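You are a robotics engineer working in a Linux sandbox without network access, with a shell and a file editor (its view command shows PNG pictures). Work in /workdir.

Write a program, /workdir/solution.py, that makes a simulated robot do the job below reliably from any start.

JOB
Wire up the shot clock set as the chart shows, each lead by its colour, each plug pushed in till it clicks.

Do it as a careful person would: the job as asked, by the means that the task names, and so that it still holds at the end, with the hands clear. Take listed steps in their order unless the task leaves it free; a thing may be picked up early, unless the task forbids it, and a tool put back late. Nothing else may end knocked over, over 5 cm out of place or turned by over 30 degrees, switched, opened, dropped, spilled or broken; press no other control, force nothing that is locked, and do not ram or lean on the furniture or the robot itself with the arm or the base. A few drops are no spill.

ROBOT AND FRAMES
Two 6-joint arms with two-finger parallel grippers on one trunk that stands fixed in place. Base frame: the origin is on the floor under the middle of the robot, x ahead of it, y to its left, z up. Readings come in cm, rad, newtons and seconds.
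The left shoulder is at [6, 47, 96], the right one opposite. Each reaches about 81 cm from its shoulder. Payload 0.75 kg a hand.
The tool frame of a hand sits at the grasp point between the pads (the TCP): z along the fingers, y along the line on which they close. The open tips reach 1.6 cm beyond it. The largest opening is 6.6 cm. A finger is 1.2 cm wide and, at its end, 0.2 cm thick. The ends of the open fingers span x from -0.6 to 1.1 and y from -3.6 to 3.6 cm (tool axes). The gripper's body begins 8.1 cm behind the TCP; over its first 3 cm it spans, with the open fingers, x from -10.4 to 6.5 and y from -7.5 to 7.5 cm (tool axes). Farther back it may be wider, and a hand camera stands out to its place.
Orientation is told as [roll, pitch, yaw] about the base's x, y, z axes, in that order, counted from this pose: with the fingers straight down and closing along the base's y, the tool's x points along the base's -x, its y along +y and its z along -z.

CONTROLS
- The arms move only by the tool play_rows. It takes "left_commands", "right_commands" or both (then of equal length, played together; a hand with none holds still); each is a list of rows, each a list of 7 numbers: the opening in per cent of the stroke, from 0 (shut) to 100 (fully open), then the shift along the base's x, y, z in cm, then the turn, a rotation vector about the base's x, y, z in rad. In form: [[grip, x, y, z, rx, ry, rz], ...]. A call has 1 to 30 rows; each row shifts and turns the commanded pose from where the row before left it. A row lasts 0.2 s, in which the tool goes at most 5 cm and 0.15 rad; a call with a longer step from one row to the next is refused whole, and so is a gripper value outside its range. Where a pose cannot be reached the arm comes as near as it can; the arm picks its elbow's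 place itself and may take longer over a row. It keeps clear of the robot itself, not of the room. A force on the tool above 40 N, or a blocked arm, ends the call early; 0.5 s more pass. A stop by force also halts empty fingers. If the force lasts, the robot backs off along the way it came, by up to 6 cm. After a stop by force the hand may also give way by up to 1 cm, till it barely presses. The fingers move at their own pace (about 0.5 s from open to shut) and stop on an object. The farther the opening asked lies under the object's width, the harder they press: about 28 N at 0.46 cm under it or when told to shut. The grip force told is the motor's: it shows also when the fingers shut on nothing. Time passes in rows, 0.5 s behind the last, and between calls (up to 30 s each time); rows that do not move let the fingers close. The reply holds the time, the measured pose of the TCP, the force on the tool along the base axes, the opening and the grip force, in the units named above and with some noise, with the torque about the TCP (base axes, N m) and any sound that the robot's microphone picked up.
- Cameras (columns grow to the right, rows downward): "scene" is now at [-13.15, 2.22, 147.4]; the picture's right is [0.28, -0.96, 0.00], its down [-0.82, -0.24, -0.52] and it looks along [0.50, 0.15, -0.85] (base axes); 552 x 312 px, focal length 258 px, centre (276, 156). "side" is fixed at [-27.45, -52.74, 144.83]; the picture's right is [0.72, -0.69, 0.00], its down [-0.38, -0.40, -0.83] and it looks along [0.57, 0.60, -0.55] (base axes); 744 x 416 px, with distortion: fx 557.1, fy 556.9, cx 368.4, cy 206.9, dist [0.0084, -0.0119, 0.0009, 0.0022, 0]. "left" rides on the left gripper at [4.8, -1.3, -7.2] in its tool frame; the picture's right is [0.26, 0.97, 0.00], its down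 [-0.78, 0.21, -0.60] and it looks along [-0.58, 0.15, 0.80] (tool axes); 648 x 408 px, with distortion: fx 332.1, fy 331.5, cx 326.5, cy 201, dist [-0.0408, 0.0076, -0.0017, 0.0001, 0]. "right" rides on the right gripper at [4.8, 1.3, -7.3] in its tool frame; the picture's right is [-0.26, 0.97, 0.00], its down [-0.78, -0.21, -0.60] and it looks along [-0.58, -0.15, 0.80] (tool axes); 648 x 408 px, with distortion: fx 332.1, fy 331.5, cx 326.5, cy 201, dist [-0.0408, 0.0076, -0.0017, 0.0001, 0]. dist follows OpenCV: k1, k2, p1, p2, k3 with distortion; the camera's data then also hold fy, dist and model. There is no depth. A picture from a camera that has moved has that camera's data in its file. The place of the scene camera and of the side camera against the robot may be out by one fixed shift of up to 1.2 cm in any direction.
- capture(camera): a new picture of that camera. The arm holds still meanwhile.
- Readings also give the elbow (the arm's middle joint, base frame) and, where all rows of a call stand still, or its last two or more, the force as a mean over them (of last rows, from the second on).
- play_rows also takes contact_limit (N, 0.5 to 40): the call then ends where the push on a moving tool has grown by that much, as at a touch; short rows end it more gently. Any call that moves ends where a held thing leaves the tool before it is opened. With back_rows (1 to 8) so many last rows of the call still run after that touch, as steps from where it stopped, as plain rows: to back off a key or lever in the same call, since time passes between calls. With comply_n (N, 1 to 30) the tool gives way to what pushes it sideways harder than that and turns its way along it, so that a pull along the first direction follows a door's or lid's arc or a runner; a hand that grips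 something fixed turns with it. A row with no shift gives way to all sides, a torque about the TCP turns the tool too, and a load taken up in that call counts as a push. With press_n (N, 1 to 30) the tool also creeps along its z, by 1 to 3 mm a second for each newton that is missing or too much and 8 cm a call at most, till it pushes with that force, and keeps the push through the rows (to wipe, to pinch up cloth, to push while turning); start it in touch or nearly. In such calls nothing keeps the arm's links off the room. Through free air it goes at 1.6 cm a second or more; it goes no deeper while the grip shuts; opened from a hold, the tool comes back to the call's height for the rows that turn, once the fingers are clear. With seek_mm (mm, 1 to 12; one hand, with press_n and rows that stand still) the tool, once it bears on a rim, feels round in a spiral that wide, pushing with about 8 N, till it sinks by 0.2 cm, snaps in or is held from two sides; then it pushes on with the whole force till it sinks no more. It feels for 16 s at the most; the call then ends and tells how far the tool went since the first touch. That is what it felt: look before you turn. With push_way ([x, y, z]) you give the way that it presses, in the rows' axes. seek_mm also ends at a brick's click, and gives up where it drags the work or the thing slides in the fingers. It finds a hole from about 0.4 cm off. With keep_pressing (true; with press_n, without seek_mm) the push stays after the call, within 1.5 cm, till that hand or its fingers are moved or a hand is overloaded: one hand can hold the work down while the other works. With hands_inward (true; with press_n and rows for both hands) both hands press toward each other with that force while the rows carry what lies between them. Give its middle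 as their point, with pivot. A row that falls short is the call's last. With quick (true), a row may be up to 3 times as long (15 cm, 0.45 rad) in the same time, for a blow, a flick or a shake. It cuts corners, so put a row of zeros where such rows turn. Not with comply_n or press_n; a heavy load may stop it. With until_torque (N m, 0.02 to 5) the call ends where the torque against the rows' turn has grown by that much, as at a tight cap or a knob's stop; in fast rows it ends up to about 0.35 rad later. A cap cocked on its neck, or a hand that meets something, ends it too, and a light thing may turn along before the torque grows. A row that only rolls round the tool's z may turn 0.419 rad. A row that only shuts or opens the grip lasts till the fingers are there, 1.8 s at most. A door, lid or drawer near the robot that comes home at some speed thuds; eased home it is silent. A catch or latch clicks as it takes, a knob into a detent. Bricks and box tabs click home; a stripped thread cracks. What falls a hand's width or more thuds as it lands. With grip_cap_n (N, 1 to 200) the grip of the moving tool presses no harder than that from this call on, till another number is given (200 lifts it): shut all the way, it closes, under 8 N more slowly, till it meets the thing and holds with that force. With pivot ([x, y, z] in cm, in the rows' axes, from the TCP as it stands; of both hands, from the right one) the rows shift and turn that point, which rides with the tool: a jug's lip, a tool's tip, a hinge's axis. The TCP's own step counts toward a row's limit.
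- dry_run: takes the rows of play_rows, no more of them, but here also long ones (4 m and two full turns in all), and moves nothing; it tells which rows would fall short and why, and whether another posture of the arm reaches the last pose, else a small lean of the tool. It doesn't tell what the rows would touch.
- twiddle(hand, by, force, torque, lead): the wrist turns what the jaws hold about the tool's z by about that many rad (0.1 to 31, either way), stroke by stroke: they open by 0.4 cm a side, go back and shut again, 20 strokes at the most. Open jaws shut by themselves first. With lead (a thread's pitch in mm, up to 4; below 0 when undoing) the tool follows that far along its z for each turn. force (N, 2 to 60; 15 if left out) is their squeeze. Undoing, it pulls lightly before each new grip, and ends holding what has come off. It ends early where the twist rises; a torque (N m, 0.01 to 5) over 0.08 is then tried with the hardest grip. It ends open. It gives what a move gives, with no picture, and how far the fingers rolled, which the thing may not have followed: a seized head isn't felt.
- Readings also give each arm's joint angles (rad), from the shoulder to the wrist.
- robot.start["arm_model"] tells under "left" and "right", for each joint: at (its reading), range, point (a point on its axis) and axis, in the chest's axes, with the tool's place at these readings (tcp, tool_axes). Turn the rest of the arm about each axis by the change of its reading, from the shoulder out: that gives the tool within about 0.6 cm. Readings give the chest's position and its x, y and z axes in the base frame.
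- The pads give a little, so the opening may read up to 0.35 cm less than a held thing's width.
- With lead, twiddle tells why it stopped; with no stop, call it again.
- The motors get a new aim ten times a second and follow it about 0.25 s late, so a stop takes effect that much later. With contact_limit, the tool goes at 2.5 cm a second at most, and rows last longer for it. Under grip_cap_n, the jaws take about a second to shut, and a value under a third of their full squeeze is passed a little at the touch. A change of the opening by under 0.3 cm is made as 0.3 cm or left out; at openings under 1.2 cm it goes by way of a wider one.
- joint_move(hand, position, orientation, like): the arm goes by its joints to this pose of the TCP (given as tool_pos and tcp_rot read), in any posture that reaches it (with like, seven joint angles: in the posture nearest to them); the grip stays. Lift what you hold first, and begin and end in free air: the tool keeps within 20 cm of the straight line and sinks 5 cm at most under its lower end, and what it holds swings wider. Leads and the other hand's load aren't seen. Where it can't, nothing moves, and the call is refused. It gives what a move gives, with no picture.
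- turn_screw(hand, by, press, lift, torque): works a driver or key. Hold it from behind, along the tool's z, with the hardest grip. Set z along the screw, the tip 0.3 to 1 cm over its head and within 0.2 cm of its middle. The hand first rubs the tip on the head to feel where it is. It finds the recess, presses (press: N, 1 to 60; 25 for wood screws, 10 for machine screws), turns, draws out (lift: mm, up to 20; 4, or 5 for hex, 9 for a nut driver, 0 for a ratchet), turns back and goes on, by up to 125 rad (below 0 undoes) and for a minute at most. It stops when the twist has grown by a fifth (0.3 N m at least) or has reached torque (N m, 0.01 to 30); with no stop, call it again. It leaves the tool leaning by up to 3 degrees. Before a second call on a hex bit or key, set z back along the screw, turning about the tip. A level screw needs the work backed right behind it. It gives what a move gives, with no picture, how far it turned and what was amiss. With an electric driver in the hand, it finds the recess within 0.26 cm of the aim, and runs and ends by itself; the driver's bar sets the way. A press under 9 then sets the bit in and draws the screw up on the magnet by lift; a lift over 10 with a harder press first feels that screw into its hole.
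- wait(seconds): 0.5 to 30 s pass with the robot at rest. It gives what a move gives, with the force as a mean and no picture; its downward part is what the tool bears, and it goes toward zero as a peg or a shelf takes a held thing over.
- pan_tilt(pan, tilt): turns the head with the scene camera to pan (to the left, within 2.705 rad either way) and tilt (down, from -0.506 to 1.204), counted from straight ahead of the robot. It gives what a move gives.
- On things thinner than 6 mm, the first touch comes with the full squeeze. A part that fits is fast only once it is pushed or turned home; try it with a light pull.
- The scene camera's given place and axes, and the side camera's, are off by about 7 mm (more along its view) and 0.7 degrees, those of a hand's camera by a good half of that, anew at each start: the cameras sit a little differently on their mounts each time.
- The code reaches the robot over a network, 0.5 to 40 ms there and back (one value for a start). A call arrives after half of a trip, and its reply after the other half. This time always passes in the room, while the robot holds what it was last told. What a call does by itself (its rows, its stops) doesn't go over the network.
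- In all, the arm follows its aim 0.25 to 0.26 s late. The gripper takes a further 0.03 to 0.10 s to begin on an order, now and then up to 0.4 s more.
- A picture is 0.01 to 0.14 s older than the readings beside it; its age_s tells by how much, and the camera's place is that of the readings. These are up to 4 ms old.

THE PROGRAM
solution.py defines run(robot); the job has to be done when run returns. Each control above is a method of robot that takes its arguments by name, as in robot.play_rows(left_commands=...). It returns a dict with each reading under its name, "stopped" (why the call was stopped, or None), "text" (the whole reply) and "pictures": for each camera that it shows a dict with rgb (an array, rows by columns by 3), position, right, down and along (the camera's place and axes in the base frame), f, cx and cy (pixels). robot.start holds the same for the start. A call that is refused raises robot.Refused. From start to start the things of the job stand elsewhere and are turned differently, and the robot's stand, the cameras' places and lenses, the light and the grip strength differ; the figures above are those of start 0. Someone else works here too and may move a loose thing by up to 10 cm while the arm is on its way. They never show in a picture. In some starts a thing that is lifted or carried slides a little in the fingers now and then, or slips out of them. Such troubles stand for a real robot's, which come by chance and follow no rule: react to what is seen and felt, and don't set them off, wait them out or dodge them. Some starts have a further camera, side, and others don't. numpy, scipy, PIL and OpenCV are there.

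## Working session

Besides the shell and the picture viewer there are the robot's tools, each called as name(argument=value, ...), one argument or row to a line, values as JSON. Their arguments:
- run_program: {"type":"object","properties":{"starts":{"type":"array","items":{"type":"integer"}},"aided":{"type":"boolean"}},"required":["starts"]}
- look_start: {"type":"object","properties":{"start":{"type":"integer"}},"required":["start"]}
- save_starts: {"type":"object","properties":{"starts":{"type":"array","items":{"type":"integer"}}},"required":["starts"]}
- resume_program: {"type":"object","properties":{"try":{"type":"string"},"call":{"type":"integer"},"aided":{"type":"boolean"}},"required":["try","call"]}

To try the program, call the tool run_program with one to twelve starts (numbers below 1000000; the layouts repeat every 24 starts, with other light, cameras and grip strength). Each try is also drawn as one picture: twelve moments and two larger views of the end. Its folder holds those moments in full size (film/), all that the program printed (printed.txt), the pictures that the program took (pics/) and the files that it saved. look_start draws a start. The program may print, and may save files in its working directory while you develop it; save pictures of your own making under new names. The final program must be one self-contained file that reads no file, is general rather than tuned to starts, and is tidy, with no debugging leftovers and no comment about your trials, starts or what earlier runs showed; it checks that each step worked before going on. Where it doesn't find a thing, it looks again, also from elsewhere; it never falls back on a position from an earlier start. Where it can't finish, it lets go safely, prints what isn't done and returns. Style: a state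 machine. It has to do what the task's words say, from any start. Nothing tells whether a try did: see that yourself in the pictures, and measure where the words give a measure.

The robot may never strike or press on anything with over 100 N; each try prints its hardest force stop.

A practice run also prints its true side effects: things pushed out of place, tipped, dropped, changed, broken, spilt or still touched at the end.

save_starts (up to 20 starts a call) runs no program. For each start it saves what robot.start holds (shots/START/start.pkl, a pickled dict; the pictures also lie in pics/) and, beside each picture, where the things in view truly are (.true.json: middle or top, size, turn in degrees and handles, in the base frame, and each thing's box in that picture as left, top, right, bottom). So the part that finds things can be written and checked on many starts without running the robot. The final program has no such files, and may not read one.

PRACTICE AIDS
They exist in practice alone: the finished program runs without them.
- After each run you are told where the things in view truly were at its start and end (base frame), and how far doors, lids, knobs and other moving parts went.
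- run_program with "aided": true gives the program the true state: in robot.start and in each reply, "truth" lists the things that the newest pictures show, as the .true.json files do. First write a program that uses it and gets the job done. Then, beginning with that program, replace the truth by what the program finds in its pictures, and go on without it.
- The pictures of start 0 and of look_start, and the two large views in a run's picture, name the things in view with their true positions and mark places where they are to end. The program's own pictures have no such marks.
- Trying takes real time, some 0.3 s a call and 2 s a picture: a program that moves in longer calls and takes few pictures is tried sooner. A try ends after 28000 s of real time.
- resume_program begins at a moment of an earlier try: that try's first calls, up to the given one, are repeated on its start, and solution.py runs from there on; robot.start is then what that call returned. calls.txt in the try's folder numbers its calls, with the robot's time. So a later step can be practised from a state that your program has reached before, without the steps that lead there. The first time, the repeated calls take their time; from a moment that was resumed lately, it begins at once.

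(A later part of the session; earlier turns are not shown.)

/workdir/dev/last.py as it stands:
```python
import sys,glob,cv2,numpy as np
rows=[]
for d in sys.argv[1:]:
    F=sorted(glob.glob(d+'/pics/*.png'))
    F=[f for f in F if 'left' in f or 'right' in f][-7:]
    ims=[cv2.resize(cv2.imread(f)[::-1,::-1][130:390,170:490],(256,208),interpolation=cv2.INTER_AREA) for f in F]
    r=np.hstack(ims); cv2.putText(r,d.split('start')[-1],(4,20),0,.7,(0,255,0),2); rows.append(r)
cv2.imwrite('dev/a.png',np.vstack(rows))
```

```bash
cd /workdir && python3 - <<'E'
import glob,re,collections
R=[]
for f in sorted(glob.glob('runs/02[5-9]*/log.txt')+glob.glob('runs/03*/log.txt')):
    out=collections.OrderedDict(); s=None
    for l in open(f):
        w=l.split()
        if len(w)>3 and w[1]=='SEAT': s=w[2][:3]+w[3][0]; out.setdefault(s,[]).append([0,0,''])
        if len(w)>2 and w[1]=='stroke': out[s][-1][0]=max(out[s][-1][0],float(w[2])); out[s][-1][1]+=1
        if 'HEARD snap' in l and s: out[s][-1][2]='*'
    k=int(f.split('start')[1].split('/')[0])
    if out: R.append((k%24,k,' '.join('%s:%s'%(s,'+'.join('%.0f/%d%s'%tuple(x) for x in v)) for s,v in sorted(out.items()))))
for r in sorted(R): print(*r)
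E
ls -d runs/*start{2,26,122}; cat runs/030_start122/printed.txt | cut -c1-200
```

```text
0 24 arrI:6/13* conA:7/16* conC:6/12* conS:5/11*
0 48 arrI:3/10* cloI:6/12* conA:6/17*+7/11 conC:6/11* conS:8/14* horI:6/14*
0 96 arrI:4/11* cloH:8/13* cloI:8/13* conA:5/11* conC:6/13* conS:5/11* horI:8/15*
0 144 arrI:4/11* cloH:7/12* cloI:6/11* conA:8/13* conC:8/13* horI:5/11*
0 168 arrI:10/16* cloH:9/17* cloI:6/11* conA:7/17+4/3* conC:8/14* conS:6/13* horI:7/15*
1 1 arrI:7/18* cloH:8/16* cloI:10/24* conA:7/14+7/8* conC:5/14* conS:7/13* horI:8/18*
1 145 arrI:4/10* cloI:6/11* conA:5/11* conC:7/12* conS:7/13*
1 169 arrI:5/10* cloH:8/14* cloI:9/17* conA:8/13* conC:6/10* conS:6/12* horI:8/15*
1 193 arrI:9/14* cloH:8/15* cloI:8/12* conA:6/12* conC:5/12* conS:7/12* horI:7/16*
1 217 arrI:8/14* cloH:5/9* cloI:6/11* conA:4/10* conC:4/10* conS:8/14* horI:5/11*
2 26 cloH:8/15* conC:6/11* horI:10/18*
3 51 arrI:5/6 conS:7/12*
3 75 arrI:3/9* cloH:7/12* cloI:6/10* conA:8/16+6/6* conC:8/13* conS:5/11* horI:8/15*
3 147 arrI:7/12* cloH:6/13* cloI:9/13* conA:8/13* conC:6/12* conS:8/13* horI:8/15*
4 52 arrI:6/12* cloH:8/14* cloI:5/10* conA:4/9* conC:6/12* conS:7/14* horI:7/13*
4 100 arrI:8/14* cloH:5/10* cloI:6/11* conA:5/10* conC:7/14* conS:9/14* horI:7/13*
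4 148 arrI:5/11* cloH:8/13* cloI:8/14* conA:6/10* conC:5/10* conS:6/11* horI:4/10*
5 29 arrI:5/11* cloH:7/13* cloI:7/15* conA:5/16* conC:8/13* conS:7/12* horI:7/12*
5 77 arrI:8/14* cloH:8/13* cloI:10/15* conA:5/13* conC:7/13* conS:6/10* horI:6/11*
5 149 arrI:5/11* cloH:7/14* cloI:9/15* conA:5/10* conC:8/12* conS:8/15* horI:5/12*
6 30 cloH:9/15* cloI:8/13* conA:6/10* conC:7/12* horI:9/15*
6 102 arrI:6/12* cloH:8/14* cloI:6/12* conA:4/11* conC:5/11* conS:6/11* horI:7/14*
6 150 arrI:3/11* cloH:9/16* cloI:8/14* conA:5/10* conC:6/11* conS:6/12* horI:10/15*
7 55 arrI:6/14* conA:7/16* conC:4/9* conS:7/13*
7 151 arrI:3/9* cloH:6/13* cloI:6/12* conA:5/12* conC:7/14* conS:6/11* horI:8/16*
7 175 arrI:6/13* cloH:9/15* cloI:5/10* conA:8/17+5/5* conC:8/17* conS:8/14* horI:5/13*
8 56 arrI:7/8 conS:6/11*
8 80 arrI:6/12* cloH:8/15* cloI:5/10* conA:7/14* conC:4/10* conS:8/13* horI:8/15*
8 152 arrI:5/10* cloH:9/14* cloI:8/13* conA:8/14* conC:7/13* conS:5/9* horI:6/11*
8 176 arrI:7/13* cloH:6/11* cloI:9/16* conA:8/14* conC:5/11* conS:5/11* horI:9/15*
9 57 arrI:5/7 conS:8/14*
9 153 arrI:5/11* cloH:4/9* cloI:9/16* conA:7/17+3/3* conC:3/9* conS:7/12* horI:6/11*
9 177 arrI:5/13* cloH:9/14* cloI:6/9* conA:4/9* conC:4/10* conS:7/13* horI:9/14*
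10 58 arrI:6/12* cloI:6/6 conC:7/14* conS:8/13*
10 82 arrI:7/12* cloH:9/14* cloI:4/11* conA:6/16* conC:8/13* conS:8/14* horI:6/11*
10 106 arrI:7/15* cloH:9/15* cloI:6/12* conA:8/16* conC:6/12* conS:6/12* horI:9/16*
10 154 arrI:6/13* cloH:7/11* cloI:9/15* conA:6/12* conC:4/10* conS:7/12* horI:8/13*
11 59 arrI:8/14* cloH:9/16* cloI:8/14* conA:5/17* conC:6/11* conS:6/12* horI:7/14*
11 155 arrI:8/14* cloH:7/13* cloI:5/12* conA:5/10* conC:5/10* conS:7/13* horI:7/13*
11 179 arrI:7/13* cloH:5/11* cloI:6/11* conA:6/12* conC:6/12* conS:4/11* horI:7/11*
12 60 arrI:7/14* cloH:7/13* cloI:9/15* conA:7/17* conC:7/12* conS:7/12* horI:10/15*
12 156 arrI:7/13* cloH:7/13* cloI:4/10* conA:7/12* conC:7/8+8/10* conS:4/9* horI:6/11*
12 180 arrI:8/14* cloH:9/19* cloI:8/13* conA:4/9* conC:7/13* conS:6/12* horI:9/18*
13 61 conS:7/12*
13 85 arrI:7/14* cloH:8/14* cloI:8/13* conA:5/10* conC:4/11* conS:7/13* horI:6/13*
13 133 arrI:7/13* cloH:7/14* cloI:6/11* conA:6/12* conC:7/13* conS:5/10* horI:6/13*
13 157 arrI:6/12 cloH:5/11* cloI:4/9* conA:6/16+5/6 conC:8/14* conS:9/15 horI:8/16*
13 157 arrI:6/12* cloH:6/10* cloI:5/11* conA:6/16+5/6* conC:8/13* conS:9/15*
14 62 arrI:8/15* conA:6/16* conC:4/10* conS:7/11*
14 134 arrI:5/12* cloH:9/15* cloI:8/13* conC:4/11* conS:7/14* horI:10/17*
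14 158 arrI:3/9* cloH:8/14* cloI:7/12* conA:7/14* conC:7/12* conS:8/13* horI:5/12*
14 182 arrI:7/13* cloH:6/12* cloI:6/12* conA:7/18+6/5* conC:6/12* conS:9/15* horI:9/15*
15 63 arrI:7/12* conC:5/10* conS:6/10*
15 87 arrI:7/12* cloH:8/15* cloI:6/11* conA:6/10* conC:8/12* conS:6/10* horI:6/12*
15 135 arrI:5/10* cloH:5/11* cloI:10/15* conA:6/12* conC:8/12* conS:4/10* horI:8/18*
15 159 arrI:7/14* cloH:8/15* cloI:3/10* conA:6/11* conC:8/11* conS:8/13* horI:7/16*
16 88 arrI:7/13* cloH:8/14* conA:8/13* conS:5/10* horI:4/10*
16 112 arrI:3/9* cloH:9/16* cloI:5/11* conA:6/10* conC:8/12* conS:5/11* horI:8/14*
16 136 arrI:7/13* cloH:9/15* cloI:8/16* conA:6/17* conC:6/12* conS:9/14* horI:7/12*
16 160 arrI:6/15* cloH:7/12* cloI:9/14* conA:6/11* conC:7/13* conS:8/13* horI:8/17*
17 113 arrI:5/10* cloH:8/14* cloI:7/13* conA:6/11* conC:4/10* conS:7/11* horI:8/15*
17 137 arrI:7/13* cloH:5/11* cloI:6/11* conA:6/13* conC:7/13* conS:9/15* horI:6/13*
17 161 arrI:3/10* cloH:5/10* cloI:8/12* conA:5/10* conC:6/11* conS:9/15* horI:6/12*
18 114 arrI:7/13* cloH:6/12* cloI:9/14* conA:8/14* conC:6/11* conS:6/12* horI:11/18*
18 138 arrI:6/11* cloH:8/13* cloI:7/13* conA:5/10* conC:6/12* conS:7/12* horI:7/14*
18 162 arrI:4/10* cloH:8/14* cloI:10/15* conA:7/13* conC:5/9* conS:5/11* horI:9/17*
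19 115 arrI:6/13* cloH:8/12* cloI:6/12* conA:6/11* conC:8/14* conS:8/14* horI:7/16*
19 139 arrI:5/12* cloH:7/10* cloI:6/11* conA:6/10* conC:7/13* conS:9/14* horI:9/16*
19 163 arrI:4/9* cloH:7/12* cloI:5/10* conA:6/10* conC:6/11* conS:6/12* horI:8/13*
20 140 arrI:5/10* cloH:6/12* cloI:9/13* conA:5/11* conC:5/11* conS:6/13* horI:6/14*
20 164 arrI:7/14* cloH:8/14* cloI:7/12* conA:5/12* conC:6/11* conS:6/13* horI:5/13*
21 93 arrI:9/15* cloH:7/11* conA:6/11* conC:5/10* conS:6/9* horI:6/13*
21 117 arrI:7/14* cloH:7/12* cloI:8/13* conA:4/9* conC:6/12* conS:5/12* horI:7/13*
21 141 arrI:7/13* cloH:6/12* cloI:6/11* conA:3/9* conC:7/12* conS:5/10* horI:9/17*
21 165 arrI:6/13* cloH:8/14* cloI:6/11* conA:5/11* conC:7/11* conS:6/13* horI:6/13*
22 118 arrI:6/12* cloH:9/14* cloI:5/11* conA:7/13* conC:3/7* conS:7/12* horI:6/14*
22 142 arrI:8/14* cloH:6/12* cloI:4/10* conA:7/14* conC:6/11* conS:5/11* horI:6/13*
22 166 arrI:0/0+8/14* cloH:9/15* cloI:9/15* conA:5/10* conC:6/12* conS:5/11* horI:9/17*
23 143 arrI:8/14* cloH:6/11* cloI:8/14* conA:8/15* conC:6/11* conS:7/11* horI:7/16*
23 167 arrI:3/9* cloH:7/13* cloI:9/14* conA:7/12* conC:5/10* conS:5/10* horI:6/13*
runs/026_start26
runs/030_start122
runs/031_start2
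runs/031_start26
stage, arrow INPUT: the left arm fell short
grasp, arrow INPUT: the plug is no longer where it was seen
stage, arrow INPUT: the left arm did not finish its move: stopped in row 15 (left hand): the held thing left the tool; the commanded pose is now the measured one
stage, arrow INPUT: the left arm did not finish its move: stopped in row 19 (left hand): the arm was blocked; the commanded pose is now the measured one
carry, console ARROW: the left arm fell short
recover, console ARROW: the left arm fell short
Not done: arrow INPUT (yellow), console ARROW (yellow)
```

```bash
cd /workdir && python3 - <<'E'
import glob,cv2,numpy as np
F=[f for f in sorted(glob.glob('runs/038_start218/pics/*.png')) if 395<=int(f.split('/')[-1][:3])<=520]
print(len(F))
ims=[]
for f in F[-30:]:
    im=cv2.resize(cv2.imread(f)[::-1,::-1],(324,204),interpolation=cv2.INTER_AREA); cv2.putText(im,f.split('/')[-1][:3],(4,20),0,.7,(0,255,0),2); ims.append(im)
while len(ims)%5: ims.append(ims[0]*0)
cv2.imwrite('dev/a.png',np.vstack([np.hstack(ims[j:j+5]) for j in range(0,len(ims),5)]))
E
```

```text
30
```

View /workdir/dev/a.png

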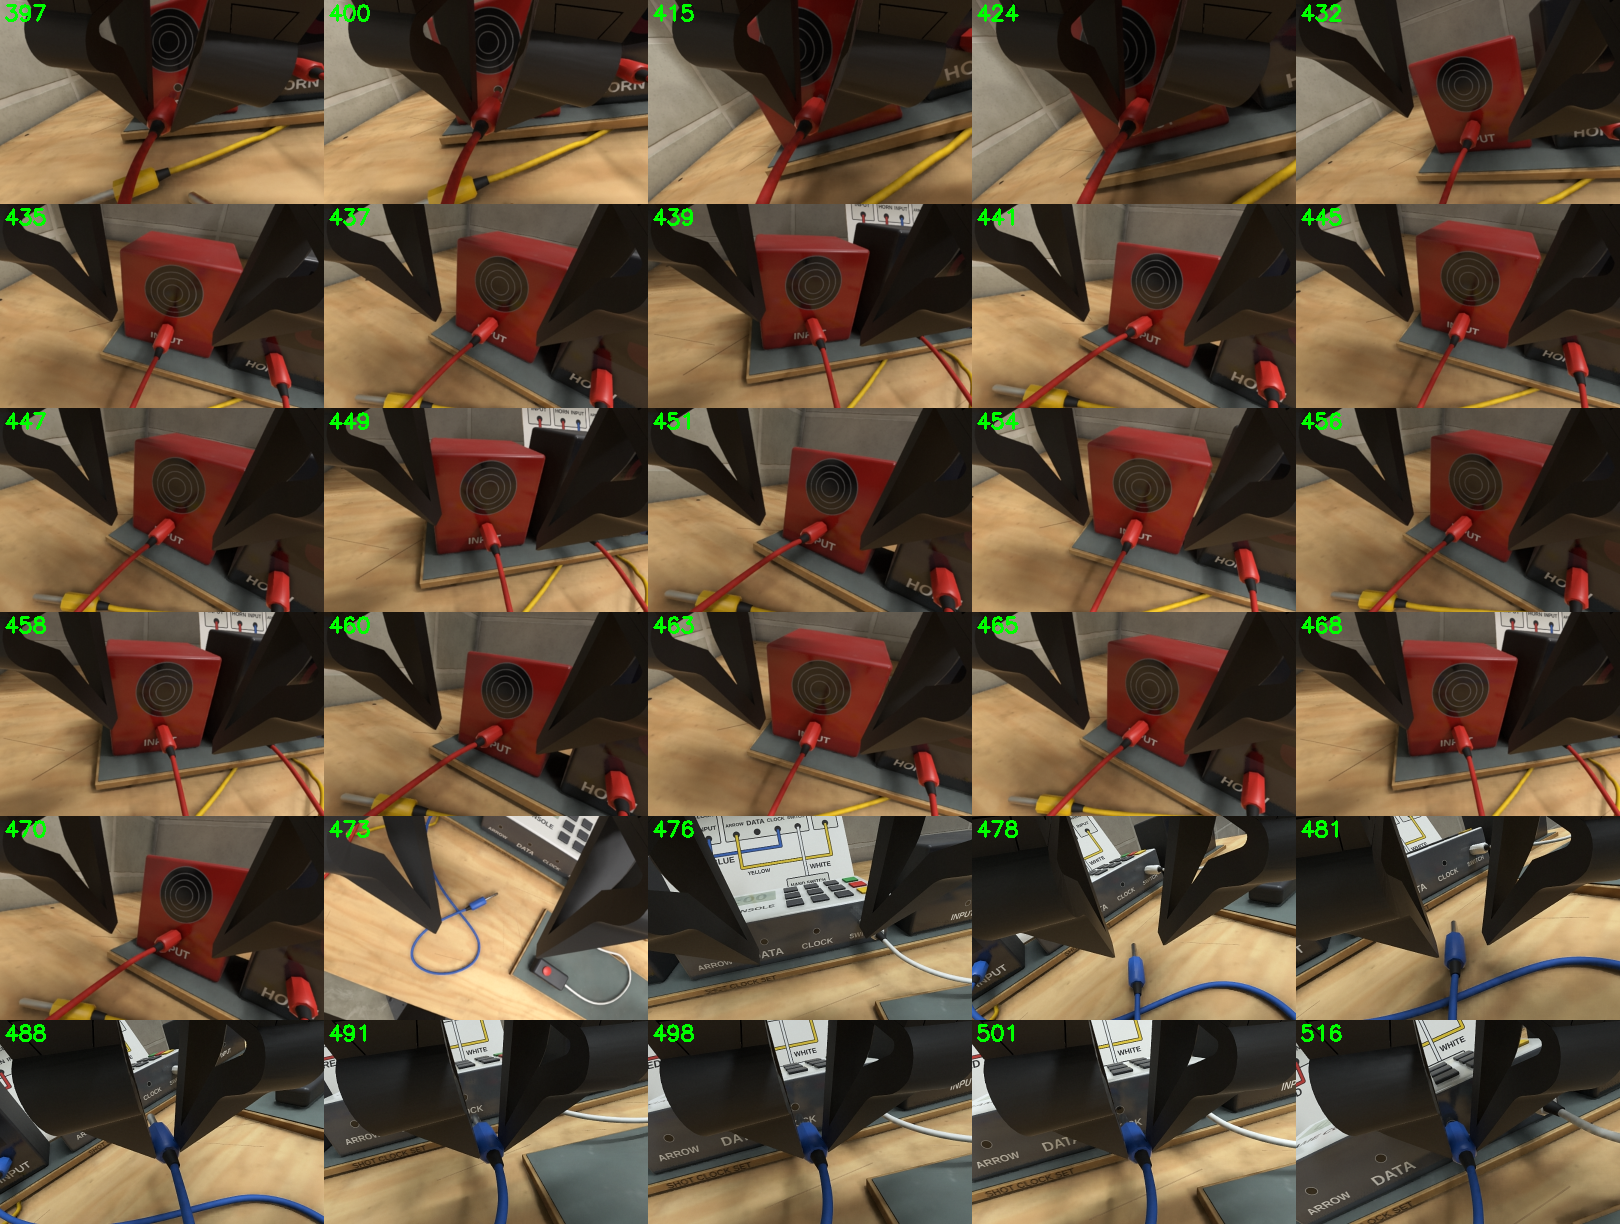

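```bash
cd /workdir && python3 dev/last.py runs/038_start2{19,20,21,22,23,24} && cp dev/a.png dev/a1.png && python3 dev/last.py runs/038_start2{25,26,27,28,29} && cp dev/a.png dev/a2.png
```

```text
(no output)
```

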